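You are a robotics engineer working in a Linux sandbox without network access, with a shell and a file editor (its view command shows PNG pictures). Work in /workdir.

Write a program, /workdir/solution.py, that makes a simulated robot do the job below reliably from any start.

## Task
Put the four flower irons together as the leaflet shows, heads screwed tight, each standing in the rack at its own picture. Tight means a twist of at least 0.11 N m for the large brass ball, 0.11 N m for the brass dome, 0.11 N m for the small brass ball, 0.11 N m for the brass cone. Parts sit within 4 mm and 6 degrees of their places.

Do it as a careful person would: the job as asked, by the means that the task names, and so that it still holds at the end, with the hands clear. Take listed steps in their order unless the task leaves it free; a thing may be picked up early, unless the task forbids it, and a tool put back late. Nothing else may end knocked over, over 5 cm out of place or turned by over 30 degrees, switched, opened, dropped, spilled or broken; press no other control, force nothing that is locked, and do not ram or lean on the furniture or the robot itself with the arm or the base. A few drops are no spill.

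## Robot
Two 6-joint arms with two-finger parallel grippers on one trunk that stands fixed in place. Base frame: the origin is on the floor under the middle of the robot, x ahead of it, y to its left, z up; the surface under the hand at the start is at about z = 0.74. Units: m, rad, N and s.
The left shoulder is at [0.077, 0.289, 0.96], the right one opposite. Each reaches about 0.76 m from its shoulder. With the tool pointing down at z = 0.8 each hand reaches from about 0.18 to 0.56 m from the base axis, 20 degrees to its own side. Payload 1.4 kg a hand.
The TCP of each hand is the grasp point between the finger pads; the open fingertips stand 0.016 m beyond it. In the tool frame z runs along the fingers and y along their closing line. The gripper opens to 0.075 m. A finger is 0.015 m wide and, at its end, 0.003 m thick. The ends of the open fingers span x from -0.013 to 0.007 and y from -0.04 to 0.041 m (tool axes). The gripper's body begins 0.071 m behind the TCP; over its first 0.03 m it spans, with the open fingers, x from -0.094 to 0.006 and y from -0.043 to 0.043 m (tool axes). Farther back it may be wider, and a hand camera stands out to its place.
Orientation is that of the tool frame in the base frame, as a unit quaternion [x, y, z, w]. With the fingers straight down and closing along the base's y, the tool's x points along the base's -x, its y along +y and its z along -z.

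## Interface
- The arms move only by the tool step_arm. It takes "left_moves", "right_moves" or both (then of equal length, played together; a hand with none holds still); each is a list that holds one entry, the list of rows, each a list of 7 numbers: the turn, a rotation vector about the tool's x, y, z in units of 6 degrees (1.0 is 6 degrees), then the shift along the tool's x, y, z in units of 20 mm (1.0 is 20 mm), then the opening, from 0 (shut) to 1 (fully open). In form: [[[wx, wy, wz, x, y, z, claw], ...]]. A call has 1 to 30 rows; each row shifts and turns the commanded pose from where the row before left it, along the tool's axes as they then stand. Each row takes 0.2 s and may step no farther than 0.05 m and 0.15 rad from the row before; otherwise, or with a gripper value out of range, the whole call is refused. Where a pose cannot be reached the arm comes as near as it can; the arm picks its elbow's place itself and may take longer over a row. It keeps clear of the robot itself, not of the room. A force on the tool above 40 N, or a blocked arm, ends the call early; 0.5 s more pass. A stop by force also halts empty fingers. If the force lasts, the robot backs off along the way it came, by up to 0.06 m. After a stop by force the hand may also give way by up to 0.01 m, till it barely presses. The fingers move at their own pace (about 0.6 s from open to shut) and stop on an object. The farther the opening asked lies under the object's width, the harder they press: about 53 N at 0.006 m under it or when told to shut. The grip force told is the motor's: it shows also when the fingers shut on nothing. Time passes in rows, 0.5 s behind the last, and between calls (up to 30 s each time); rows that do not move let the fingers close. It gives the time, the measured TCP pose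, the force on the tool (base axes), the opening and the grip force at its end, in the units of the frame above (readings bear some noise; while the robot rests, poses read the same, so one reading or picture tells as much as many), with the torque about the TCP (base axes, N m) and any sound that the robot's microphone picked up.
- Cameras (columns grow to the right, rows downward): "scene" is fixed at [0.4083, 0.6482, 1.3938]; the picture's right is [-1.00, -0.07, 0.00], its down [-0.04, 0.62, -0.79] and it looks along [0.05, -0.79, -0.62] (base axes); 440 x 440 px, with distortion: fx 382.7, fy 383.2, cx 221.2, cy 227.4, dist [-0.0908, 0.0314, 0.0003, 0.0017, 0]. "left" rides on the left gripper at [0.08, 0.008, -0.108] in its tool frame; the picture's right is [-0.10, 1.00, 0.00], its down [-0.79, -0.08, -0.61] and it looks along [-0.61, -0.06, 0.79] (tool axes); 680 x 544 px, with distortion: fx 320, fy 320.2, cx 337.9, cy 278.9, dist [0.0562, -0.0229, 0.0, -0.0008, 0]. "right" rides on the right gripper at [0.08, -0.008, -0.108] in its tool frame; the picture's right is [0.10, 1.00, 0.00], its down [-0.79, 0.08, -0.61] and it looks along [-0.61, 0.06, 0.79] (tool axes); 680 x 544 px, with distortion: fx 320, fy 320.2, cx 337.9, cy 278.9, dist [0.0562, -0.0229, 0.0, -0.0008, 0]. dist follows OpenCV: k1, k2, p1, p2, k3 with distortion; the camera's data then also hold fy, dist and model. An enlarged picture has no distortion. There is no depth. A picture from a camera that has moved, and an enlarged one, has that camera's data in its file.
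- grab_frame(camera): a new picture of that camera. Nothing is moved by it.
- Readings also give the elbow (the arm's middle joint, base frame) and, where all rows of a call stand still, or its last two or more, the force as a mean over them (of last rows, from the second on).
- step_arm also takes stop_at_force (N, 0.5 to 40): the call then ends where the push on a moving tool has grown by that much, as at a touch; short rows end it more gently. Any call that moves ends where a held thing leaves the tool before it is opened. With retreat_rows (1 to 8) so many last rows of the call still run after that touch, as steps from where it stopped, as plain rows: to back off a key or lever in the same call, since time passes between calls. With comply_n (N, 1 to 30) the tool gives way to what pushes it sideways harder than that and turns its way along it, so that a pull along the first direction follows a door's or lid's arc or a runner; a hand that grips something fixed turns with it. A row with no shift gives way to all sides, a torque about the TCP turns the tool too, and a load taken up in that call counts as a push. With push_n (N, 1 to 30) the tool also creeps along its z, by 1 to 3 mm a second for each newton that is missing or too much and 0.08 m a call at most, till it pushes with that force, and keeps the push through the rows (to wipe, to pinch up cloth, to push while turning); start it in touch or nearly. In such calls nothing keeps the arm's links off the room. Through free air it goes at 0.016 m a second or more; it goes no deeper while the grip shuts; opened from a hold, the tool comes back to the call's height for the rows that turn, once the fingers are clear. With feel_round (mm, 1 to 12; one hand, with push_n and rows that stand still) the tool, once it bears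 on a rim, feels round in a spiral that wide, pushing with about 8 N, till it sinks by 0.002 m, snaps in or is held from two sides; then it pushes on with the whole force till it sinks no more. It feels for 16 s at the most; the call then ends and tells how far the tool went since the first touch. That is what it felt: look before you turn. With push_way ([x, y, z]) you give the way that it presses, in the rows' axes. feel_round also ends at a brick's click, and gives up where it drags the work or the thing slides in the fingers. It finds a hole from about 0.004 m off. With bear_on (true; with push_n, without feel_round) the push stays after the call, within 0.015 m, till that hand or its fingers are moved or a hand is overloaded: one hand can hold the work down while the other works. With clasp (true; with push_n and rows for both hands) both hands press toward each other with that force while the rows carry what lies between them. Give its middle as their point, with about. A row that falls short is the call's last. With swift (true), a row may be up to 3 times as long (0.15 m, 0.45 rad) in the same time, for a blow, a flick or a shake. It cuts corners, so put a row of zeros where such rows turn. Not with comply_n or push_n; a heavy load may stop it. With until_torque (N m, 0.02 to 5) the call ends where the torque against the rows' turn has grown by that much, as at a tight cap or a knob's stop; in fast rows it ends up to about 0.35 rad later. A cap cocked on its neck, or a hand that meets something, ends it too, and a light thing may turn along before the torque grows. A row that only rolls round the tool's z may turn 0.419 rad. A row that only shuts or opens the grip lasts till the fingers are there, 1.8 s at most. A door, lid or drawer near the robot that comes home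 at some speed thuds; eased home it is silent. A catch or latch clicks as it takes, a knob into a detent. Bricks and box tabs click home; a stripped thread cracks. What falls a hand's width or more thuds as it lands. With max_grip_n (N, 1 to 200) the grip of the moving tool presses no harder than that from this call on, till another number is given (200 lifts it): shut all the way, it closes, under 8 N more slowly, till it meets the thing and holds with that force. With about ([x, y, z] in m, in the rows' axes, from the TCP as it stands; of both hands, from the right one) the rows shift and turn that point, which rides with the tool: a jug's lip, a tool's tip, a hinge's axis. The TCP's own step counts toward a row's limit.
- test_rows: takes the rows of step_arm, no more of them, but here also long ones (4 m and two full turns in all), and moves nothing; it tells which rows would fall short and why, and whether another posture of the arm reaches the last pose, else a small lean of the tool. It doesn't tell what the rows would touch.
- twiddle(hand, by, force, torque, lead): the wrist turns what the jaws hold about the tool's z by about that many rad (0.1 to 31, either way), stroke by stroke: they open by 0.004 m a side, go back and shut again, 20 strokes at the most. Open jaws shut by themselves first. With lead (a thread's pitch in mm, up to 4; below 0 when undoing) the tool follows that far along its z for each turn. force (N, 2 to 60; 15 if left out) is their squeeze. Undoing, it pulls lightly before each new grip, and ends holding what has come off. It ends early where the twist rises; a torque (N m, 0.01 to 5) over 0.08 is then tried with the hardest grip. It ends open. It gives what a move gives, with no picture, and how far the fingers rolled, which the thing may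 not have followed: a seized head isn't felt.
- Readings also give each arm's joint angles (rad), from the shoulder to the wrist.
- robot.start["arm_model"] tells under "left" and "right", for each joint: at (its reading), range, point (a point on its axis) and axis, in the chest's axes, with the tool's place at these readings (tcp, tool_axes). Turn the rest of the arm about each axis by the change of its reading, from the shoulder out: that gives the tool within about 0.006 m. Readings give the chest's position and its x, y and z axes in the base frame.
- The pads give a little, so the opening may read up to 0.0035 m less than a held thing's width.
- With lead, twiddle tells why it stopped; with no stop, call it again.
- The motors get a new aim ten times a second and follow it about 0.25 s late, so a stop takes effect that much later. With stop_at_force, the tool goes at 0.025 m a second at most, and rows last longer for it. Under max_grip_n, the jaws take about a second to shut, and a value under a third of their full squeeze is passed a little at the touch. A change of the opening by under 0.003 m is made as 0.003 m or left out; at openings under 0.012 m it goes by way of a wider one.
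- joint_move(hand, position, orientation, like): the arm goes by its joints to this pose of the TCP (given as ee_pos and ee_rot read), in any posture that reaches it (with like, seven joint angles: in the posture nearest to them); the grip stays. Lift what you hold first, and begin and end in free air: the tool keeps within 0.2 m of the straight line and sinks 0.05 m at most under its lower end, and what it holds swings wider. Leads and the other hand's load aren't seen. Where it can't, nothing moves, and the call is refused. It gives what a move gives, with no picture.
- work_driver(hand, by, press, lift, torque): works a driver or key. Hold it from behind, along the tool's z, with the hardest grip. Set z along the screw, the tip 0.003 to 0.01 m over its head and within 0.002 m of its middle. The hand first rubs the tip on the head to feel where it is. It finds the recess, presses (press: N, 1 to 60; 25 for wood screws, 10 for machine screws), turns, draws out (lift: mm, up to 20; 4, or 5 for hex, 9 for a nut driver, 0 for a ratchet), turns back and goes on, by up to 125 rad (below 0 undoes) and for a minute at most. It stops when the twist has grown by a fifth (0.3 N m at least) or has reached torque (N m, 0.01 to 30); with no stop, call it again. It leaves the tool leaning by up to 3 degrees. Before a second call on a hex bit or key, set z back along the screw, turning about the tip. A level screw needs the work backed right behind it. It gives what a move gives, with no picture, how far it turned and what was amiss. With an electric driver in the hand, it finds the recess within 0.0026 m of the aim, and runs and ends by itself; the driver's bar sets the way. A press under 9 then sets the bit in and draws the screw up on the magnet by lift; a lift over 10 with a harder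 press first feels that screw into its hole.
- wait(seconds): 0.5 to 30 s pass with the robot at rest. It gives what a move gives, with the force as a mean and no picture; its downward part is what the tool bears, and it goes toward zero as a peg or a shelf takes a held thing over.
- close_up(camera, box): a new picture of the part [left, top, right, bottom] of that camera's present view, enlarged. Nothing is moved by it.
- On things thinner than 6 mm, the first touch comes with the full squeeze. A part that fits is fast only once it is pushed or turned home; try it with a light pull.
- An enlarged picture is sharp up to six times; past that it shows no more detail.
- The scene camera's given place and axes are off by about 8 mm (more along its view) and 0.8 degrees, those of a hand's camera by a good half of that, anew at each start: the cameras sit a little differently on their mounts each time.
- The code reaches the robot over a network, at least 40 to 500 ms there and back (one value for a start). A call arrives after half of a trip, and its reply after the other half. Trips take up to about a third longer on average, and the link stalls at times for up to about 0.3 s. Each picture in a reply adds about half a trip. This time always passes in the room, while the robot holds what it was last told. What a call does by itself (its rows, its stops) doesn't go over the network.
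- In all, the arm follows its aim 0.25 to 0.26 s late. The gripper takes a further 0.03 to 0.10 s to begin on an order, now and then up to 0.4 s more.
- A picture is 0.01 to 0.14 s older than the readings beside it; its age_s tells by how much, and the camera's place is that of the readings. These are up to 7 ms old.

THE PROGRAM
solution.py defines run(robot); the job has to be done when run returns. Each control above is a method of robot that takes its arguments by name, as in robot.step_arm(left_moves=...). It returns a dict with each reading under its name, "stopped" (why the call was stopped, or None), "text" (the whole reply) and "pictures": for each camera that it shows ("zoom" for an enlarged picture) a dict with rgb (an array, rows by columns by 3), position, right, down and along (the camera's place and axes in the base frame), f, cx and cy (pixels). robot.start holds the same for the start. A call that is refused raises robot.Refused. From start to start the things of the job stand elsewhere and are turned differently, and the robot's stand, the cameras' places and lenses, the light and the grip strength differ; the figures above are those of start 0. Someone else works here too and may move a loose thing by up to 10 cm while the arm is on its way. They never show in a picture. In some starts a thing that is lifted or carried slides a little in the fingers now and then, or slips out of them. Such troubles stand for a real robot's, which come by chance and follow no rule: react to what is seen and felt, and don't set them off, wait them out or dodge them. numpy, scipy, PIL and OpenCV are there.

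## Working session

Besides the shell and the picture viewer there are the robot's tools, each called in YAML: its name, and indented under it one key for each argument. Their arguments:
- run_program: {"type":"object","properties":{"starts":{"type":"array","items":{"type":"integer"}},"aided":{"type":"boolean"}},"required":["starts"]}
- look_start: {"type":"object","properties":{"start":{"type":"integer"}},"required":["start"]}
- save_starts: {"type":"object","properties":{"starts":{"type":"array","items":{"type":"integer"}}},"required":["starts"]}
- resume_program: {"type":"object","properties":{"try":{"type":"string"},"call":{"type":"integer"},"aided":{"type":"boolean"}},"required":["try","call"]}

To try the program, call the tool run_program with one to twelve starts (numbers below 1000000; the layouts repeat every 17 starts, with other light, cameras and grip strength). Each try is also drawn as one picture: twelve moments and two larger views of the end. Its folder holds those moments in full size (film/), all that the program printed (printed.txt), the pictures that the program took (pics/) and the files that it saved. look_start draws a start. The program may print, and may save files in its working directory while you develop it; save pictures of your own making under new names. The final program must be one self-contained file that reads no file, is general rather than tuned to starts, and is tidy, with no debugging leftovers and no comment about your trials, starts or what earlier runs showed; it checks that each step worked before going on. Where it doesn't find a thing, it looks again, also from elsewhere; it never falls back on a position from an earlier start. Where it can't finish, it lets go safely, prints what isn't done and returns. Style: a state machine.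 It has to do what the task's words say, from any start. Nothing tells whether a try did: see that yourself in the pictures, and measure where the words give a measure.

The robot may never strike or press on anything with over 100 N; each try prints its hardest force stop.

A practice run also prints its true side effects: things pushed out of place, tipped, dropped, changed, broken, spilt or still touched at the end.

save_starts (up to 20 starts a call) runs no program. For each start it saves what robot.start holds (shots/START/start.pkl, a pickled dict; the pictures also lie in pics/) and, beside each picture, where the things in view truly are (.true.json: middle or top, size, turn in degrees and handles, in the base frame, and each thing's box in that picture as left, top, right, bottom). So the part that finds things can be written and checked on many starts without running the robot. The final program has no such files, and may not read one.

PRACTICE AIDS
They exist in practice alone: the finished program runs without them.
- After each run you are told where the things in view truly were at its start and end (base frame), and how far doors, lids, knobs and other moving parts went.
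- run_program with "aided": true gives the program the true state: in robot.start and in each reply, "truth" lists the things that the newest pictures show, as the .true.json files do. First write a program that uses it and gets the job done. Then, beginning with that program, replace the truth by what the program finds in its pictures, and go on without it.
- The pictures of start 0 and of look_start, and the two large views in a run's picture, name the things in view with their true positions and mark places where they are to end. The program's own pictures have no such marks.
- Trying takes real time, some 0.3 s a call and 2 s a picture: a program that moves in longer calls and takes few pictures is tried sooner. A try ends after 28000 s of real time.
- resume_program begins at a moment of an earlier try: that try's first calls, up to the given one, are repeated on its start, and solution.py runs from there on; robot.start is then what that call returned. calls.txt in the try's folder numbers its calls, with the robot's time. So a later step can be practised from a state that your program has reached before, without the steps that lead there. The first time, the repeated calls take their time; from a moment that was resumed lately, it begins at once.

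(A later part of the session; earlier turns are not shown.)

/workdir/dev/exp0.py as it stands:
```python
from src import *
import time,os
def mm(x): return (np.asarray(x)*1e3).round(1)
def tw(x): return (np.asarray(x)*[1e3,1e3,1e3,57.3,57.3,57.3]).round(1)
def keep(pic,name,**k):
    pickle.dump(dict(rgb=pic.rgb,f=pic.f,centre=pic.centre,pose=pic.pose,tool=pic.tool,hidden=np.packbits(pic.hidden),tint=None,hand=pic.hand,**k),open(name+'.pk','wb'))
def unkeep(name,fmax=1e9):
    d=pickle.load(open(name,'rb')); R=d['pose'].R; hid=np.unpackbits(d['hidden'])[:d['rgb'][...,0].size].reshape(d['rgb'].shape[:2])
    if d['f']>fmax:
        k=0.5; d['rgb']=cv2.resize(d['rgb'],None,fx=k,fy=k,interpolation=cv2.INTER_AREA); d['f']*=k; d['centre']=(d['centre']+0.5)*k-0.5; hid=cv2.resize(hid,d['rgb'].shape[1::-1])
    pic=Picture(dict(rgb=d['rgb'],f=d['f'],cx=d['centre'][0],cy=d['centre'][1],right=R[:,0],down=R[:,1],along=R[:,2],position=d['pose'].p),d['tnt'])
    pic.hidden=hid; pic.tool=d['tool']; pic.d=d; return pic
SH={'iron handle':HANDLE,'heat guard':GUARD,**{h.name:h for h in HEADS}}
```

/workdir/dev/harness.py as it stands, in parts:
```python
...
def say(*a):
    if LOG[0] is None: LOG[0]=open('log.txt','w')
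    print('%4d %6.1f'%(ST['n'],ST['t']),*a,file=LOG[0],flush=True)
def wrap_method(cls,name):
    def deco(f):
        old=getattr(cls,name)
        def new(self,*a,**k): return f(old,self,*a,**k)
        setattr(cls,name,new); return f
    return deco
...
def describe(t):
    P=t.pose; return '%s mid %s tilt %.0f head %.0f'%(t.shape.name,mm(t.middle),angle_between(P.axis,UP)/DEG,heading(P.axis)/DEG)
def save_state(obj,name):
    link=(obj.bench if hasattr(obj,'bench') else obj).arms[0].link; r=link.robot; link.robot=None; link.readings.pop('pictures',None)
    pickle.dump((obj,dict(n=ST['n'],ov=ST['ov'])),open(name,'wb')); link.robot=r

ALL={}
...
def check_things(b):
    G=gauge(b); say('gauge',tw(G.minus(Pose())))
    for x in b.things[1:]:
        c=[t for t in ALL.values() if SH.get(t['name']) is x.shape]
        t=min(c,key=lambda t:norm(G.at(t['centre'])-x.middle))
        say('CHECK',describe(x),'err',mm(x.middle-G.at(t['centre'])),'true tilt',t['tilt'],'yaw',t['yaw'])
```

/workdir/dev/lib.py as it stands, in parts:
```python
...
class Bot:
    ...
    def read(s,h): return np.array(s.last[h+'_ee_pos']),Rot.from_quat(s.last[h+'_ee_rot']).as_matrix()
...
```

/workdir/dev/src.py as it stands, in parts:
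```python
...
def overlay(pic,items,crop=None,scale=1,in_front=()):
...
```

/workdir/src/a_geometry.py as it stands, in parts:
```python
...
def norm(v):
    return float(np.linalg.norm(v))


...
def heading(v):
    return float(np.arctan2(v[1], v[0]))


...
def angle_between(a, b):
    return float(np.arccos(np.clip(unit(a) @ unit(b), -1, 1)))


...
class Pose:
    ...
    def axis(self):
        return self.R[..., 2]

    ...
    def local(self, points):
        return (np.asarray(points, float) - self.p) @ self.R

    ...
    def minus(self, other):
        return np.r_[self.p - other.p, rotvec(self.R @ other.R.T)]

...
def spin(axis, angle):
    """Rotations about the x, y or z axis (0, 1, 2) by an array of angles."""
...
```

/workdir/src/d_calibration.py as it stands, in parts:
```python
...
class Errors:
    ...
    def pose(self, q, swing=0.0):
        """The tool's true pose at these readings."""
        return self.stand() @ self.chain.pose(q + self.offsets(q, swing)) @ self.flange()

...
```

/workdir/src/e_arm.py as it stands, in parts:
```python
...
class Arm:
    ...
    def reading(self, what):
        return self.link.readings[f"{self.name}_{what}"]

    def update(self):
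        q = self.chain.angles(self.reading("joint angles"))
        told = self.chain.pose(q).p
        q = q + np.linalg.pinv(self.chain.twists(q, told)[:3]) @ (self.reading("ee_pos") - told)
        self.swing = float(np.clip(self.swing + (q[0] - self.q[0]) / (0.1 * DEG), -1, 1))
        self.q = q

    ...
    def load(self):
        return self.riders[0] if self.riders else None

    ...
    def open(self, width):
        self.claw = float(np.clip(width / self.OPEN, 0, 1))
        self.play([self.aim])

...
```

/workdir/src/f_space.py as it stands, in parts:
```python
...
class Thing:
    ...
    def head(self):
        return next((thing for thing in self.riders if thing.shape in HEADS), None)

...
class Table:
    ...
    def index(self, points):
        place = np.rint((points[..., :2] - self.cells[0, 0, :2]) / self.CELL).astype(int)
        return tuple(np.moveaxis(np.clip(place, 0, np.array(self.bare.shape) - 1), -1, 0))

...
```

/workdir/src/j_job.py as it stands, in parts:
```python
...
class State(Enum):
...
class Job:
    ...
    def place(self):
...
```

```bash
cd /workdir; cat src/a_geometry.py src/d_calibration.py; cat solution.py; cat dev/ed.py
```

```text
"""Puts four flower irons together and stands each in the rack at its picture.

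The hand cameras are calibrated on the rack and the table is searched for the parts. Handles go into the
rack and guards onto their shafts. Each head is set on its shaft, then one hand lifts the iron out and the
other screws the head tight, and the iron goes back. Job, at the end of the file, is the state machine.
"""

from collections import Counter
from enum import Enum, auto
from functools import cached_property

import cv2
import numpy as np
from scipy.sparse.csgraph import dijkstra
from scipy.spatial import cKDTree
from scipy.spatial.transform import Rotation

MM = 0.001
DEG = np.pi / 180
EX, EY, UP = np.eye(3)
TABLE_Z = 0.74
HANDS = ("left", "right")


class Trouble(Exception):
    """A step did not go as it should."""


# ---------------------------------------------------------------- geometry

def unit(v):
    v = np.asarray(v, float)
    return v / np.maximum(np.linalg.norm(v, axis=-1, keepdims=True), 1e-12)


def norm(v):
    return float(np.linalg.norm(v))


def flat(v):
    return np.array([v[0], v[1], 0.0])


def heading(v):
    return float(np.arctan2(v[1], v[0]))


def wrap(angle):
    return (angle + np.pi) % (2 * np.pi) - np.pi


def angle_between(a, b):
    return float(np.arccos(np.clip(unit(a) @ unit(b), -1, 1)))


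def rot(vector):
    return cv2.Rodrigues(np.asarray(vector, float))[0]


def rotvec(matrix):
    return Rotation.from_matrix(matrix).as_rotvec()


def turning(a, b):
    """The smallest rotation that takes direction a to direction b."""
    axis = np.cross(unit(a), unit(b))
    if norm(axis) < 1e-9:
        axis = np.cross(a, EX if abs(a[0]) < 0.9 else EY)
    return rot(unit(axis) * angle_between(a, b))


class Pose:
    """A rigid placement, or an array of them: axes R (as columns) and origin p."""

    def __init__(self, R=None, p=(0, 0, 0)):
        self.R = np.eye(3) if R is None else np.asarray(R, float)
        self.p = np.asarray(p, float)

    def __matmul__(self, other):
        return Pose(self.R @ other.R, (self.R @ other.p[..., None])[..., 0] + self.p)

    def __getitem__(self, pick):
        return Pose(self.R[pick], self.p[pick])

    @property
    def axis(self):
        return self.R[..., 2]

    def inv(self):
        back = np.swapaxes(self.R, -1, -2)
        return Pose(back, -(back @ self.p[..., None])[..., 0])

    def at(self, points):
        return np.asarray(points, float) @ self.R.T + self.p

    def each(self, points):
        """The same points, placed by each pose of an array."""
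        return points @ np.swapaxes(self.R, -1, -2) + self.p[..., None, :]

    def local(self, points):
        return (np.asarray(points, float) - self.p) @ self.R

    def shifted(self, shift):
        return Pose(self.R, self.p + shift)

    def turned(self, R, about):
        return Pose(R, about - R @ about) @ self

    def nudged(self, twist):
        """Moved by a twist: a shift, then a rotation vector about the origin."""
        return Pose(rot(twist[3:]) @ self.R, self.p + twist[:3])

    def minus(self, other):
        return np.r_[self.p - other.p, rotvec(self.R @ other.R.T)]

    def towards(self, other, share):
        return self.nudged(other.minus(self) * share)


def stack(poses):
    return Pose([pose.R for pose in poses], [pose.p for pose in poses])


def spin(axis, angle):
    """Rotations about the x, y or z axis (0, 1, 2) by an array of angles."""
    i, j = (axis + 1) % 3, (axis + 2) % 3
    R = np.zeros(np.shape(angle) + (3, 3))
    R[..., axis, axis] = 1
    R[..., i, i] = R[..., j, j] = np.cos(angle)
    R[..., j, i], R[..., i, j] = np.sin(angle), -np.sin(angle)
    return R


def along(point, axis):
    """The pose of a round part with its foot at point and its z along axis."""
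    return Pose(spin(2, heading(axis)) @ spin(1, angle_between(UP, axis)), point)


def hand_axes(azimuth, pitch, roll=0.0):
    """Tool axes: pointing down, pitched outward, turned to azimuth, rolled."""
    return spin(2, azimuth) @ spin(1, np.pi - pitch) @ spin(2, roll)


def spread(shift, turn, axes=np.eye(3)):
    """A pose's covariance from its standard errors along and about the given axes."""
    both = np.kron(np.eye(2), axes)
    return both @ np.diag(np.r_[np.broadcast_to(shift, 3), np.broadcast_to(turn, 3)] ** 2) @ both.T


def levered(covariance, lever):
    """A pose's covariance at a point this far from where it was given."""
    carry = np.block([[np.eye(3), np.cross(lever, np.eye(3))], [np.zeros((3, 3)), np.eye(3)]])
    return carry @ covariance @ carry.T


def fuse(estimates):
    """The best estimate, and its covariance, from pairs of a value and its covariance."""
    covariance = np.linalg.inv(sum(np.linalg.inv(doubt) for _, doubt in estimates))
    return covariance @ sum(np.linalg.solve(doubt, value) for value, doubt in estimates), covariance


# ---------------------------------------------------------------- kinematics

class Chain:
    """One arm's kinematics in closed form, with both arms' joint angles in the same sense."""

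    def __init__(self, model, chest):
        point = np.array(model["point"]) + chest
        self.sign = np.array([model["axis"][0][2], 1, 1, 1, model["axis"][0][2], model["axis"][0][2]])
        self.zero = np.array([0, 0, 0, 0, np.pi / 2, 0])
        self.low, self.high = np.sort([self.angles(ends) for ends in np.array(model["range"]).T], axis=0)
        self.base = np.r_[point[0, :2], point[1, 2]]
        self.lead = norm(point[1] - self.base)
        self.upper, self.fore = norm(point[3] - point[1]), norm(point[4] - point[3])
        q = self.angles(model["at"])
        self.bend = np.arccos((point[4, 2] - point[3, 2]) / self.fore) - q[1] - q[2]
        hand = spin(2, q[0]) @ spin(1, q[1] + q[2] + q[3]) @ UP
        self.neck = (point[5] - point[4]) @ hand
        self.tip = np.array(model["tool_axes"]) @ (model["tcp"] + chest - point[4] - self.neck * hand)

    def angles(self, reading):
        return self.sign * (np.asarray(reading, float)[[0, 1, 3, 4, 5, 6]] - self.zero)

    def frames(self, q):
        """The tool's pose, and a point on each joint's axis and that axis."""
        q = np.moveaxis(np.asarray(q, float), -1, 0)
        plane = spin(2, q[0])
        out, side, up = plane[..., 0], plane[..., 1], plane[..., 2]

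        def link(length, angle):
            return length * (out * np.sin(angle)[..., None] + up * np.cos(angle)[..., None])

        shoulder = self.base + self.lead * out
        elbow = shoulder + link(self.upper, q[1])
        wrist = elbow + link(self.fore, q[1] + q[2] + self.bend)
        centre = wrist + link(self.neck, q[1] + q[2] + q[3])
        pitched = plane @ spin(1, q[1] + q[2] + q[3])
        R = pitched @ spin(0, q[4]) @ spin(2, q[5])
        points = np.stack([self.base + 0 * out, shoulder, elbow, wrist, centre, centre], -2)
        axes = np.stack([up, side, side, side, pitched[..., 0], R[..., 2]], -2)
        return Pose(R, centre + R @ self.tip), points, axes

    def pose(self, q):
        return self.frames(q)[0]

    def solve(self, pose):
        """Joint angles for tool poses, and the room left to the nearest limit (rad; under 0: none)."""
        centre = pose.p - pose.R @ self.tip - self.base
        azimuth = np.arctan2(centre[..., 1], centre[..., 0])
        R = spin(2, -azimuth) @ pose.R
        pitch = np.arctan2(R[..., 0, 2], R[..., 2, 2]) % (2 * np.pi)
        yaw = -np.arcsin(np.clip(R[..., 1, 2], -1, 1))
        roll = np.arctan2(R[..., 1, 0], R[..., 1, 1])
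        out = np.hypot(centre[..., 0], centre[..., 1]) - self.lead - self.neck * np.sin(pitch)
        up = centre[..., 2] - self.neck * np.cos(pitch)
        reach = np.hypot(out, up)
        cosine = (reach ** 2 - self.upper ** 2 - self.fore ** 2) / (2 * self.upper * self.fore)
        knee = np.arccos(np.clip(cosine, -1, 1))
        lift = np.arctan2(out, up) - np.arctan2(self.fore * np.sin(knee), self.upper + self.fore * np.cos(knee))
        q = np.stack([azimuth, lift, knee - self.bend, wrap(pitch - lift - knee + self.bend), yaw, roll], -1)
        room = np.minimum(q - self.low, self.high - q).min(-1)
        return q, np.minimum(room, 12 * (self.upper + self.fore - 0.004 - reach))

    def twists(self, q, about):
        """How a point that rides on the tool shifts and turns with each joint."""
        _, points, axes = self.frames(q)
        return np.r_[np.cross(axes, about - points).T, axes.T]

    def loads(self, q):
        """Rough moments of the arm's own weight about its joints (N m)."""
        tool, points, axes = self.frames(q)
        middles = (points[..., 1:3, :] + points[..., 2:4, :]) / 2
        lumps = np.concatenate([middles, points[..., 4:, :], (tool @ Pose(p=[-0.035, 0, -0.09])).p[..., None, :]], -2)
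        borne = np.triu(np.ones((6, 5)), -1) * [11.8, 8.8, 3.9, 3.4, 5.9]
        return (np.cross(UP, borne @ lumps - borne.sum(1)[:, None] * points) * axes).sum(-1)


# ---------------------------------------------------------------- calibration

class Errors:
    """How an arm truly lies against its readings."""

    JOINTS, SAG, PLAY, FLANGE, BASE = slice(0, 6), slice(6, 10), 10, slice(11, 17), slice(17, 22)
    PRIOR = np.r_[np.full(6, 1.6 * DEG), DEG * np.array([0.07, 0.1, 0.5, 0.5]), 0.05 * DEG,
                  np.full(3, 1.8 * MM), np.full(3, 1.0 * DEG), np.full(3, 6 * MM), np.full(2, 0.5 * DEG)]
    USUAL = np.r_[np.zeros(6), DEG * np.array([0.08, 0, 0.4, 0.1]), 0.08 * DEG, np.zeros(11)]
    READING = 0.8e-3

    def __init__(self, chain):
        self.chain = chain
        self.values = self.USUAL.copy()

    def offsets(self, q, swing=0.0):
        """True joint angles less their readings; swing is the way that the first joint last went."""
        sag = np.r_[0, self.values[self.SAG], 0] * self.chain.loads(q)
        return self.values[self.JOINTS] + sag - np.eye(6)[0] * self.values[self.PLAY] * swing

    def flange(self):
        return Pose().nudged(self.values[self.FLANGE])

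    def stand(self):
        shift, tilt = np.split(self.values[self.BASE], [3])
        return Pose().turned(rot(np.r_[tilt, 0]), self.chain.base).shifted(shift)

    def pose(self, q, swing=0.0):
        """The tool's true pose at these readings."""
        return self.stand() @ self.chain.pose(q + self.offsets(q, swing)) @ self.flange()

    def solve(self, pose):
        """The readings at which the tool has these true poses, and the room left to the limits."""
        q, _ = self.chain.solve(self.stand().inv() @ pose @ self.flange().inv())
        readings = q - self.offsets(q)
        return readings, np.minimum(_, self.chain.solve(self.chain.pose(readings))[1])

    def slopes(self, q, swing, about):
        """How a point that rides on the tool shifts and turns with each value."""
        joints, tool = self.chain.twists(q + self.offsets(q, swing), about), self.pose(q, swing)

        def rigid(axes, origin):
            return np.block([[axes, np.cross(axes.T, about - origin).T], [np.zeros((3, 3)), axes]])

        return np.c_[joints, (joints * self.chain.loads(q))[:, 1:5], -swing * joints[:, 0],
                     rigid(tool.R, tool.p), rigid(np.eye(3), self.chain.base)[:, :5]]

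    def jitter(self, q, about):
        """The covariance of such a point's pose that comes from the readings' coarseness."""
        joints = self.chain.twists(q, about)
        return joints @ joints.T * self.READING ** 2


class Calibration:
    """Finds both arms' errors and the rack's place from all the hand cameras' views of the rack."""

    SIZE = len(Errors.PRIOR)

    def __init__(self, errors):
        self.errors = errors
        self.racks, self.views = [], []
        self.covariance = np.diag(np.tile(Errors.PRIOR, 2) ** 2)

    def rack(self, index=-1):
        x, y, z, yaw = self.racks[index]
        return Pose(spin(2, yaw), [x, y, z])

    def new_rack(self, pose):
        """Begin with the rack at another place; earlier views keep the place that they saw."""
        self.racks.append(np.r_[pose.p[:2], TABLE_Z, heading(pose.R[:, 0])])

    def turn_rack(self):
        """Take the rack the other way round."""
        self.racks = [rack + [0, 0, 0, np.pi] for rack in self.racks]
        self.views = [(*view[:3], view[3] @ Pose(spin(2, np.pi)), *view[4:]) for view in self.views]

    def add(self, picture, found):
        middle = found.pose @ Pose(p=Rack.middle)
        doubt = np.linalg.inv(found.information + np.eye(6)) + spread(0.3 * MM, 0.06 * DEG)
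        doubt += self.errors[picture.hand].jitter(picture.joints, middle.p)
        self.views.append((picture.hand, picture.joints, picture.swing, picture.tool.inv() @ middle,
                           len(self.racks) - 1, np.linalg.inv(doubt)))
        self.solve()

    def slopes(self, hand, q, swing, about):
        slope = np.zeros((6, 2 * self.SIZE + 4 * len(self.racks)))
        first = HANDS.index(hand) * self.SIZE
        slope[:, first:first + self.SIZE] = self.errors[hand].slopes(q, swing, about)
        return slope

    def solve(self):
        size = 2 * self.SIZE
        for _ in range(3):
            weights = np.r_[np.tile(Errors.PRIOR, 2), np.tile([0.3, 0.3, 0.5 * MM, 1], len(self.racks))] ** -2.0
            drift = np.concatenate([self.errors[hand].values - Errors.USUAL for hand in HANDS]
                                   + [[0, 0, rack[2] - TABLE_Z, 0] for rack in self.racks])
            normal, pull = np.diag(weights), -weights * drift
            for hand, q, swing, in_hand, index, information in self.views:
                seen = self.errors[hand].pose(q, swing) @ in_hand
                miss = seen.minus(self.rack(index) @ Pose(p=Rack.middle))
                slope = self.slopes(hand, q, swing, seen.p)
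                slope[[0, 1, 2, 5], size + 4 * index + np.arange(4)] = -1
                if len(self.views) > 8:
                    information = information / (1 + miss @ information @ miss / 40)
                normal += slope.T @ information @ slope
                pull -= slope.T @ information @ miss
            self.covariance = np.linalg.inv(normal)
            step = self.covariance @ pull
            for hand, part in zip(HANDS, np.split(step[:size], 2)):
                self.errors[hand].values = self.errors[hand].values + part
            self.racks = list(self.racks + step[size:].reshape(-1, 4))

    def doubt(self, picture, about):
        """The covariance, against the rack, of a pose at this point as the picture shows it."""
        slope = self.slopes(picture.hand, picture.joints, picture.swing, about)
        slope[[0, 1, 2, 5], np.arange(-4, 0)] = -1
        slope[:3, -1] = -np.cross(UP, about - self.rack().p)
        jitter = self.errors[picture.hand].jitter(picture.joints, about)
        return slope @ self.covariance @ slope.T + jitter + spread(0.5 * MM, 0.15 * DEG)
import sys; sys.path.insert(0,'/workdir/dev')
from harness import *
def run(robot):
    ST['keep']=True
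    b=Bench(robot); f=Finder(b)
    try:
        for a in b.arms: say(a.name,'fingers',a.find_fingers(robot.start['pictures'][a.name]))
        P=f.find_rack(); say('rack',mm(P.p),heading(P.R[:,0])/DEG)
        b.rack=Thing(RACK,P); b.things.append(b.rack); b.calibration.new_rack(P); b.calibration.solve(); v=0
        for a in b.arms:
            b.park(b.other(a)); x=f.calibrate(a); v+=x; say('votes',x)
        if v<0: b.rack.put(None,b.rack.pose@Pose(spin(2,np.pi)))
        say('rack',mm(b.rack.pose.p),heading(b.rack.pose.R[:,0])/DEG,'real',time.time()-T0)
        f.survey()
        check_things(b)
        say('missing',[s.name for s in f.missing()],'real',time.time()-T0)
    except Exception: say(traceback.format_exc())
    save_state(f,'state.pkl')
def sub(f,a,b,n=1):
    f=f if '/' in f else '/workdir/src/'+[x for x in __import__('os').listdir('/workdir/src') if x.startswith(f)][0]
    s=open(f).read(); assert s.count(a)>=1,(f,a[:80]); open(f,'w').write(s.replace(a,b,n))
def between(f,a,b,new):
    f=f if '/' in f else '/workdir/src/'+[x for x in __import__('os').listdir('/workdir/src') if x.startswith(f)][0]
    s=open(f).read(); i=s.index(a); j=s.index(b,i+len(a)) if b else len(s); open(f,'w').write(s[:i]+new+s[j:])
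```

```bash
cd /workdir; python3 - <<'E'
s=open('dev/harness.py').read()
i=s.index('def save_state'); j=s.index('ALL={}')
s=s[:i]+'''CONST={**{('s',x.name):x for x in [RACK,HANDLE,GUARD,*HEADS]},**{('g',x.name):x.grips for x in [HANDLE,GUARD,*HEADS]},('g','iron'):IRON_GRIPS}
class Pk(pickle.Pickler):
    def persistent_id(s,o):
        for k,v in CONST.items():
            if o is v: return k
class Unpk(pickle.Unpickler):
    def persistent_load(s,k): return CONST[tuple(k)]
def save_state(job,name,**extra):
    link=job.bench.arms[0].link; r=link.robot; link.robot=None; link.readings.pop('pictures',None); P=job.pictures; job.pictures=None
    with open(name,'wb') as f: Pk(f).dump((job,dict(n=ST['n'],ov=ST['ov'],ALL=dict(ALL),**extra)))
    link.robot=r; job.pictures=P
def load_state(name,robot=None):
    job,d=Unpk(open(name,'rb')).load(); ST['n']=d['n']; ST['ov']=d['ov']; ALL.update(d['ALL'])
    if robot:
        link=job.bench.arms[0].link; link.robot=robot; link.readings.update({k:v for k,v in robot.start.items() if k!='pictures'})
    return job,d

'''+s[j:]
s+='''

class Stop(Exception): pass
def frc(a): return 'F',np.round(a.reading('force'),1),'T',np.round(a.reading('torque'),2),'w %.1f'%(a.width*1e3)
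def state_wrapper(name):
    @wrap_method(Job,name)
    def _(old,s):
        ST['job']=s
        if name in('choose','screw','place','recover') and s.calibrated: save_state(s,'s%04d_%s.pkl'%(ST['n'],name),state=name.upper())
        say('STATE',name,'|',s.step,'| real %.0f'%(time.time()-T0))
        if ST.get('stop') and ST['stop'](s,name): raise Stop()
        try: r=old(s)
        except Trouble as e:
            say('TROUBLE',e,[(f.name,f.lineno) for f in traceback.extract_tb(e.__traceback__) if '/src/' in f.filename]); raise
        if name=='survey' and ALL:
            try: check_things(s.bench)
            except Exception as e: say('check failed',e)
        if name=='choose' and r is State.PICK: say('  plan',s.step,show_move(s.move))
        return r
for _n in State.__members__:
    if _n!='DONE': state_wrapper(_n.lower())
def show_move(m):
    h=m.thing.pose.inv()@m.tool
    return '%s cost %.1f %s tool %s tilt %.0f az %.0f place %s'%(m.arm.name,m.cost,describe(m.thing),mm(m.tool.p),angle_between(m.tool.axis,-UP)/DEG,heading(m.tool.axis)/DEG,m.place and mm(m.place.p))
def held(t): return 'foot %s slant %.1f side %.1f'%(mm(t.offset.p),angle_between(t.offset.axis,-UP)/DEG,np.arcsin(t.offset.axis[1])/DEG)
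@wrap_method(Planner,'leaving')
def _(old,s,*a):
    m=old(s,*a); say('  leaving',show_move(m)); return m
@wrap_method(Arm,'settle')
def _(old,s,goal,*a,**k):
    b=goal.minus(s.pose); r=old(s,goal,*a,**k); say('   settle',s.name[0],tw(b),'->',tw(goal.minus(s.pose)),*frc(s)); return r
@wrap_method(Arm,'nudge')
def _(old,s,goal,*a,**k):
    P=s.pose; r=old(s,goal,*a,**k); say('    nudge',s.name[0],'want',tw(goal.minus(P)),'got',tw(s.pose.minus(P)),*frc(s)[:2]); return r
@wrap_method(Arm,'glide')
def _(old,s,goal,*a,**k):
    P=s.pose; r=old(s,goal,*a,**k); say('    glide',s.name[0],'want',tw(goal.minus(P)),'miss',tw(goal.minus(s.pose)),*frc(s)[:2]); return r
@wrap_method(Arm,'shut')
def _(old,s,f):
    r=old(s,f); say('   shut',s.name[0],'%.0f'%f,'got',s.reading('gripper_force'),*frc(s)); return r
@wrap_method(Arm,'sweep')
def _(old,s,c):
    r=old(s,c); say('   sweep',s.name[0],len(c),'to',mm(s.pose.p),'miss',tw(s.errors.pose(c[-1]).minus(s.pose))); return r
@wrap_method(Finder,'in_hand')
def _(old,s,arm,*a):
    r=old(s,arm,*a); say('   in hand',held(arm.load)); return r
def true_of(shape,near):
    c=[t for t in ST['truth'] or [] if SH.get(t['name']) is shape or (shape is RACK and t['name']=='iron rack')]
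    return min(c,key=lambda t:norm(t['centre']-near),default=None)
@wrap_method(Finder,'measure')
def _(old,s,arms,thing,seat):
    o,t=old(s,arms,thing,seat); a,b=true_of(thing.shape,thing.middle),true_of(seat.bearer.shape,seat.bearer.middle); x=''
    if a and b:
        ref=np.array(b['centre'])+(spin(2,b['yaw']*DEG)@seat.point*[1,1,0] if seat.bearer.shape is RACK else 0)
        x='true mid-axis %s z %.1f tilt %s base tilt %s'%(mm(a['centre']-ref)[:2],a['centre'][2]*1e3,a['tilt'],b['tilt'])
    say('  MEASURE',mm(o),'tilt',(t/DEG).round(1)[:2],x); return o,t
for _c,_ns in((Handling,'approach grasp lift release set_down watch lead_in mount withdraw'),(Screwing,'hold_up lean turn_tight'),(Finder,'check_rack check_seat find_again')):
    for _n in _ns.split():
        def _mk(n):
            @wrap_method(_c,n)
            def _(old,s,*a,**k):
                say(' >',n); return old(s,*a,**k)
        _mk(_n)
@wrap_method(Screwing,'look')
def _(old,s,doubt):
    P=s.spot; got=[]; z=s.screwer.zoom
    s.screwer.zoom=lambda *a:(got.append(z(*a)),got[-1])[1]
    try: old(s,doubt)
    finally:
        del s.screwer.zoom; ST['ov']+=1
        if got and ST.get('overlays',True): cv2.imwrite('f%04d.jpg'%ST['ov'],overlay(got[0],[(s.head.shape,s.spot)]))
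    a,b=true_of(s.head.shape,s.spot.p),true_of(HANDLE,s.iron.middle)
    say('   look#%d'%ST['ov'],'moved',mm(P.local(s.spot.p)),'true',a and (a['centre'],a['tilt'],a['yaw']),b and (b['centre'],b['tilt'],b['yaw']),a and b and 'dist %.1f'%(1e3*norm(np.array(a['centre'])-b['centre'])))
@wrap_method(Screwing,'twist')
def _(old,s):
    r=old(s); say('  TWIST %.3f'%r,'screwer',*frc(s.screwer),'holder',*frc(s.holder)); return r
def main(robot,resume=None,**flags):
    ST.update(flags)
    try:
        if resume:
            job,d=load_state(resume,robot); job.run(State[d['state']])
        else: Job(robot).run()
    except Stop: say('stopped')
    except Exception: say(traceback.format_exc()); print(traceback.format_exc())
    say('END real %.0f'%(time.time()-T0))
'''
open('dev/harness.py','w').write(s)
E
cat > solution.py <<'E'
import sys; sys.path.insert(0,'/workdir/dev')
from harness import *
def run(robot):
    main(robot,stop=lambda s,n: sum(s.setbacks.values())>=4)
E
python3 -c "import solution"; ls runs | tail -5; df -h /workdir | tail -1
```

```text
025_start1
025_start2
025_start3
025_start4
025_start6
/dev/vda        252G  2.7G   79G   4% /
```

run_program:
  starts: [0,3]
  aided: true

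```text
start 0: the program ran to its end; ended at 270 s after 137 calls; force stops 0; side effects: iron handle0 is still touched; picture: runs/026_start0/film.png
truly, at the start (base frame, m): iron rack middle [0.597, -0.013, 0.764], turned -89.0 degrees; iron handle middle [0.459, 0.218, 0.757], turned -102.0 degrees; heat guard middle [0.338, -0.24, 0.757], turned 10.0 degrees; iron handle middle [0.448, 0.164, 0.757], turned -102.0 degrees; heat guard middle [0.622, -0.266, 0.757], turned -33.0 degrees; iron handle middle [0.438, 0.113, 0.757], turned -102.0 degrees; heat guard middle [0.601, -0.37, 0.757], turned 88.0 degrees; iron handle middle [0.427, 0.059, 0.757], turned -102.0 degrees; heat guard middle [0.493, -0.368, 0.757], turned 124.0 degrees; large brass ball middle [0.434, -0.181, 0.762], turned 20.0 degrees; brass dome middle [0.505, -0.037, 0.755], turned 98.0 degrees; small brass ball middle [0.349, -0.168, 0.749], turned 114.0 degrees; brass cone middle [0.4, -0.013, 0.749], turned -152.0 degrees; peg board middle [0.435, -0.178, 0.748], turned -84.0 degrees; handle rest middle [0.422, 0.143, 0.745], turned -102.0 degrees; stem sleeve middle [0.364, 0.35, 0.759], turned -90.0 degrees
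truly, at the end (base frame, m): iron rack middle [0.597, -0.013, 0.764], turned -89.0 degrees; iron handle middle [0.599, -0.115, 0.876], turned -140.0 degrees; heat guard middle [0.338, -0.24, 0.757], turned 10.0 degrees; iron handle middle [0.448, 0.164, 0.757], turned -102.0 degrees; heat guard middle [0.622, -0.266, 0.757], turned -33.0 degrees; iron handle middle [0.437, 0.113, 0.757], turned -102.0 degrees; heat guard middle [0.601, -0.37, 0.757], turned 88.0 degrees; iron handle middle [0.426, 0.059, 0.757], turned -102.0 degrees; heat guard middle [0.493, -0.368, 0.757], turned 124.0 degrees; large brass ball middle [0.434, -0.181, 0.762], turned 20.0 degrees; brass dome middle [0.505, -0.037, 0.755], turned 98.0 degrees; small brass ball middle [0.349, -0.168, 0.749], turned 114.0 degrees; brass cone middle [0.4, -0.013, 0.749], turned -152.0 degrees; peg board middle [0.435, -0.178, 0.748], turned -84.0 degrees; leaflet middle [0.786, 0.056, 0.873], turned -97.0 degrees; handle rest middle [0.422, 0.142, 0.745], turned -102.0 degrees
handle for the brass cone: the left camera does not see the handle at its seat
handle for the brass cone: the left camera does not see the handle at its seat
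handle for the brass cone: the left camera does not see the handle at its seat
handle for the brass cone: the left camera does not see the handle at its seat

start 3: the program ran to its end; ended at 389 s after 204 calls; force stops 0; side effects: iron handle2 is still touched; picture: runs/026_start3/film.png
truly, at the start (base frame, m): iron rack middle [0.563, -0.016, 0.764], turned -86.0 degrees; iron handle middle [0.377, 0.276, 0.757], turned -76.0 degrees; heat guard middle [0.411, 0.02, 0.757], turned -171.0 degrees; iron handle middle [0.39, 0.223, 0.757], turned -76.0 degrees; heat guard middle [0.267, 0.128, 0.757], turned -63.0 degrees; iron handle middle [0.403, 0.173, 0.757], turned -76.0 degrees; heat guard middle [0.308, -0.354, 0.757], turned -25.0 degrees; iron handle middle [0.416, 0.119, 0.757], turned -76.0 degrees; heat guard middle [0.548, -0.217, 0.757], turned 147.0 degrees; large brass ball middle [0.471, -0.07, 0.754], turned 70.0 degrees; brass dome middle [0.318, -0.283, 0.755], turned -65.0 degrees; small brass ball middle [0.282, -0.177, 0.749], turned -158.0 degrees; brass cone middle [0.294, -0.04, 0.749], turned 43.0 degrees; handle rest middle [0.376, 0.193, 0.745], turned -76.0 degrees; peg board middle [0.418, -0.16, 0.748], turned -90.0 degrees; stem sleeve middle [0.314, 0.4, 0.759], turned -90.0 degrees
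truly, at the end (base frame, m): iron rack middle [0.563, -0.016, 0.764], turned -86.0 degrees; iron handle middle [0.57, -0.121, 0.822], turned -123.0 degrees; heat guard middle [0.411, 0.02, 0.757], turned -171.0 degrees; iron handle middle [0.565, -0.051, 0.822], turned -123.0 degrees; heat guard middle [0.267, 0.128, 0.757], turned -63.0 degrees; iron handle middle [0.563, 0.018, 0.848], turned -115.0 degrees; iron handle middle [0.416, 0.119, 0.757], turned -76.0 degrees; large brass ball middle [0.471, -0.07, 0.754], turned 70.0 degrees; small brass ball middle [0.282, -0.177, 0.749], turned -158.0 degrees; brass cone middle [0.294, -0.04, 0.749], turned 43.0 degrees; leaflet middle [0.783, 0.008, 0.873], turned -105.0 degrees; peg board middle [0.418, -0.16, 0.748], turned -90.0 degrees; handle rest middle [0.376, 0.193, 0.745], turned -76.0 degrees; leaf sprig middle [0.525, 0.455, 0.746], turned -90.0 degrees
handle for the brass cone: the handle is not in its seat
handle for the small brass ball: the left camera does not see the handle at its seat
handle for the small brass ball: the handle is not in its seat
handle for the brass dome: the left camera does not see the handle at its seat
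```

```bash
cd /workdir; awk '/STATE choose/{f=1} f' runs/026_start0/log.txt | cut -c1-260 | head -90
```

```text
  95  191.4 STATE choose | set up | real 127
  95  191.4   plan handle for the brass cone left cost 4.6 handle mid [457.1 215.8 758.6] tilt 91 head -12 tool [479.6 210.9 768.7] tilt 9 az 168 place None
  95  191.4 STATE pick | handle for the brass cone | real 128
  95  191.4  > approach
  97  197.0    sweep l 1 to [485.2 212.2 805.8] miss [-1.9 -2.1 -2.3  0.1  0.3 -0.2]
  97  197.0  > find_again
  98  197.0     fit#62 l handle sup 0.90 seen 0.85 [-0.4 -0.3 -0.1  0.3  1.2 -0.1]
  98  197.0     fit#63 l handle sup 0.90 seen 0.84 [ 1.2  1.   3.1  0.3  1.6 -2.1]
  98  197.0     fit#64 l handle sup 0.36 seen 0.85 [-1.8  0.4 -4.4 -0.3 -1.   1.3]
  98  197.0  > grasp
  99  200.8     glide l want [ -5.7  -1.7 -37.9   0.4   1.5  -0.3] miss [ 0.9 -1.2 -0.2  0.   0.  -0.3] F [-9.  1.  2.]
 100  202.0     nudge l want [ 0.9 -1.2 -0.2  0.   0.  -0.3] got [ 1.6 -0.  -0.   0.1  0.1 -0.3] F [ 9.  -3.  -2.3]
 101  203.2     nudge l want [-0.7 -1.2 -0.2 -0.  -0.1 -0.1] got [-0.8 -1.6 -2.  -0.  -0.2  0. ] F [ 7.5 -0.7 -1.5]
 102  204.4     nudge l want [ 0.1  0.4  1.8 -0.   0.1 -0.1] got [ 0.5 -0.   4.2 -0.   0.2 -0.2] F [-2.7  1.5 -0.4]
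 103  205.7     nudge l want [-0.4  0.4 -2.4 -0.  -0.1  0.1] got [ 0.2 -0.7 -2.  -0.1 -0.2  0.1] F [13.5 -2.8 -1.6]
 103  205.7    settle l [ 0.9 -1.2 -0.2  0.   0.  -0.3] -> [-0.6  1.1 -0.4  0.1  0.2  0. ] F [13.5 -2.8 -1.6] T [ 0.04  0.06 -0.09] w 37.0
 104  207.5    shut l 40 got 37.1 F [-7.6  2.9  1.2] T [-0.03 -0.02 -0.11] w 21.4
 104  207.5  > lift
 105  210.5     glide l want [ 0.  0. 22.  0.  0.  0.] miss [ 0.2 -0.5 -0.6 -0.  -0.1 -0.2] F [12.2 -2.9 -2.9]
 105  210.5    settle l [ 0.2 -0.5 -0.6 -0.  -0.1 -0.2] -> [ 0.2 -0.5 -0.6 -0.  -0.1 -0.2] F [12.2 -2.9 -2.9] T [-0.02  0.03  0.02] w 21.4
 106  210.5     fit#65 l handle sup 0.83 seen 0.75 [ 0.2 -0.8 -1.3  0.2  0.9 -0.3]
 106  210.5     fit#66 l handle sup 0.83 seen 0.75 [ 0.3 -0.8 -1.5  0.2  0.9 -0.3]
 106  210.5    in hand foot [90.5 -0.3 23.5] slant 83.1 side -0.3
 106  210.5 STATE place | handle for the brass cone | real 142
 106  210.5   leaving left cost 1.1 handle mid [456.5 214.9 780.1] tilt 93 head -13 tool [ 587.4 -110.5  845.1] tilt 83 az -59 place None
 106  210.5  > mount
 107  218.2    sweep l 3 to [ 590.4 -105.2  903.6] miss [-3.  -5.3 -1.  -0.4 -0.3 -0.7]
 108  218.2     fit#67 l handle sup 0.89 seen 0.74 [ 0.9 -1.2  1.7 -1.4 -0.1  0. ]
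 108  218.2    in hand foot [88.4 -1.  26.2] slant 81.9 side 0.3
 108  218.2  > watch
 109  222.1    sweep r 1 to [ 541.1 -204.5  919.7] miss [ 1.7  2.8 -0.8  0.3 -0.3  0.4]
 109  222.1  > lead_in
 110  222.1     fit#68 l handle sup 0.83 seen 0.75 [ 0.1  0.1  0.4  0.2  0.1 -0. ]
 110  222.1     fit#69 l handle sup 0.84 seen 0.75 [ 0.1  0.1  0.3  0.2  0.1 -0. ]
 110  222.1    in hand foot [88.1 -0.8 25.8] slant 82.2 side 0.3
 110  222.1     fit#70 l rack sup 0.00 seen 0.00 [0. 0. 0. 0. 0. 0.]
 110  222.1 TROUBLE the left camera does not see the handle at its seat [('place', 155), ('mount', 97), ('lead_in', 73), ('measure', 302)]
 110  222.1 STATE recover | handle for the brass cone | real 155
 110  222.1  > withdraw
 112  225.4    shut l 40 got 36.7 F [-1.6  1.4 -0.4] T [0.04 0.07 0.03] w 21.4
 112  225.4  > withdraw
 112  225.4 STATE inspect | handle for the brass cone | real 158
 112  225.4  > check_rack
 113  228.3    sweep r 2 to [ 468.4  -97.5 1022.8] miss [-0.8  1.8 -1.  -0.2  0.3  0.5]
 114  228.3     fit#71 r rack sup 0.96 seen 0.75 [-0.5  0.8  0.2 -0.  -0.   0. ]
 114  228.3  > check_seat
 114  228.3  > check_seat
 114  228.3  > check_seat
 114  228.3  > check_seat
 114  228.3 STATE place | handle for the brass cone | real 162
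 114  228.3   leaving left cost 0.8 handle mid [ 596.7 -118.7  883. ] tilt 1 head 74 tool [ 586.5 -109.8  843.3] tilt 82 az -59 place None
 114  228.3  > mount
 115  232.4    sweep r 1 to [ 290.2 -358.4  990.9] miss [-0.3 -1.5 -0.9 -0.3 -0.2 -0.4]
 116  233.6    sweep l 1 to [ 589.2 -106.8  902.2] miss [-2.7 -3.  -1.4  0.1  0.1 -0.6]
 117  233.6     fit#72 l handle sup 0.89 seen 0.74 [-0.2 -0.1 -0.5  0.   0.1 -0. ]
 117  233.6    in hand foot [88.6 -1.1 25.8] slant 82.2 side 0.3
 117  233.6  > watch
 118  237.5    sweep r 1 to [ 563.9 -229.7  925.8] miss [-1.   3.5 -1.1  0.1 -0.3 -0.2]
 118  237.5  > lead_in
 119  237.5     fit#73 l handle sup 0.90 seen 0.76 [-0.1  0.1 -0.  -0.4 -0.2 -0. ]
 119  237.5    in hand foot [88.6 -1.2 26.2] slant 81.8 side 0.4
 119  237.5     fit#74 l rack sup 0.00 seen 0.00 [0. 0. 0. 0. 0. 0.]
 119  237.5 TROUBLE the left camera does not see the handle at its seat [('place', 155), ('mount', 97), ('lead_in', 73), ('measure', 302)]
 119  237.5 STATE recover | handle for the brass cone | real 171
 119  237.5  > withdraw
 121  240.8    shut l 40 got 36.7 F [ 0.3  0.2 -0.1] T [-0.05  0.   -0.02] w 21.4
 121  240.8  > withdraw
 121  240.8 STATE inspect | handle for the brass cone | real 173
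 121  240.8  > check_rack
 122  243.5    sweep r 2 to [ 452.3 -116.2 1006.2] miss [-0.1  2.5 -2.4 -0.1  0.5  0.3]
 123  243.5     fit#75 r rack sup 0.93 seen 0.87 [-0.2 -0.  -0.1 -0.1  0.  -0.1]
 123  243.5  > check_seat
 123  243.5  > check_seat
 123  243.5  > check_seat
 123  243.5  > check_seat
 123  243.5 STATE place | handle for the brass cone | real 177
 123  243.5   leaving left cost 0.7 handle mid [ 595.4 -118.9  880.3] tilt 1 head 115 tool [ 586.9 -110.   843.9] tilt 82 az -59 place None
 123  243.5  > mount
 124  247.3    sweep r 1 to [ 292.9 -359.9  989.6] miss [-3.  -0.1  0.4  0.2  0.1  0.1]
 125  248.5    sweep l 1 to [ 588.5 -107.1  901.2] miss [-1.6 -2.9  0.2  0.2 -0.1 -0.5]
 126  248.5     fit#76 l handle sup 0.89 seen 0.74 [ 0.3 -0.1 -0.6  0.3  0.2 -0. ]
 126  248.5    in hand foot [89.3 -1.1 26. ] slant 82.2 side 0.4
 126  248.5  > watch
 127  252.7    sweep r 1 to [ 567.4 -244.3  841.4] miss [ 2.   3.6 -1.8  0.2 -0.2  0.2]
 127  252.7  > lead_in
 128  252.7     fit#77 l handle sup 0.85 seen 0.72 [ 0.   0.   0.6 -0.1 -0.1  0. ]
 128  252.7    in hand foot [88.6 -1.  26.1] slant 82.1 side 0.3
 128  252.7     fit#78 l rack sup 0.00 seen 0.00 [0. 0. 0. 0. 0. 0.]
 128  252.7 TROUBLE the left camera does not see the handle at its seat [('place', 155), ('mount', 97), ('lead_in', 73), ('measure', 302)]
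 128  252.7 STATE recover | handle for the brass cone | real 186
```

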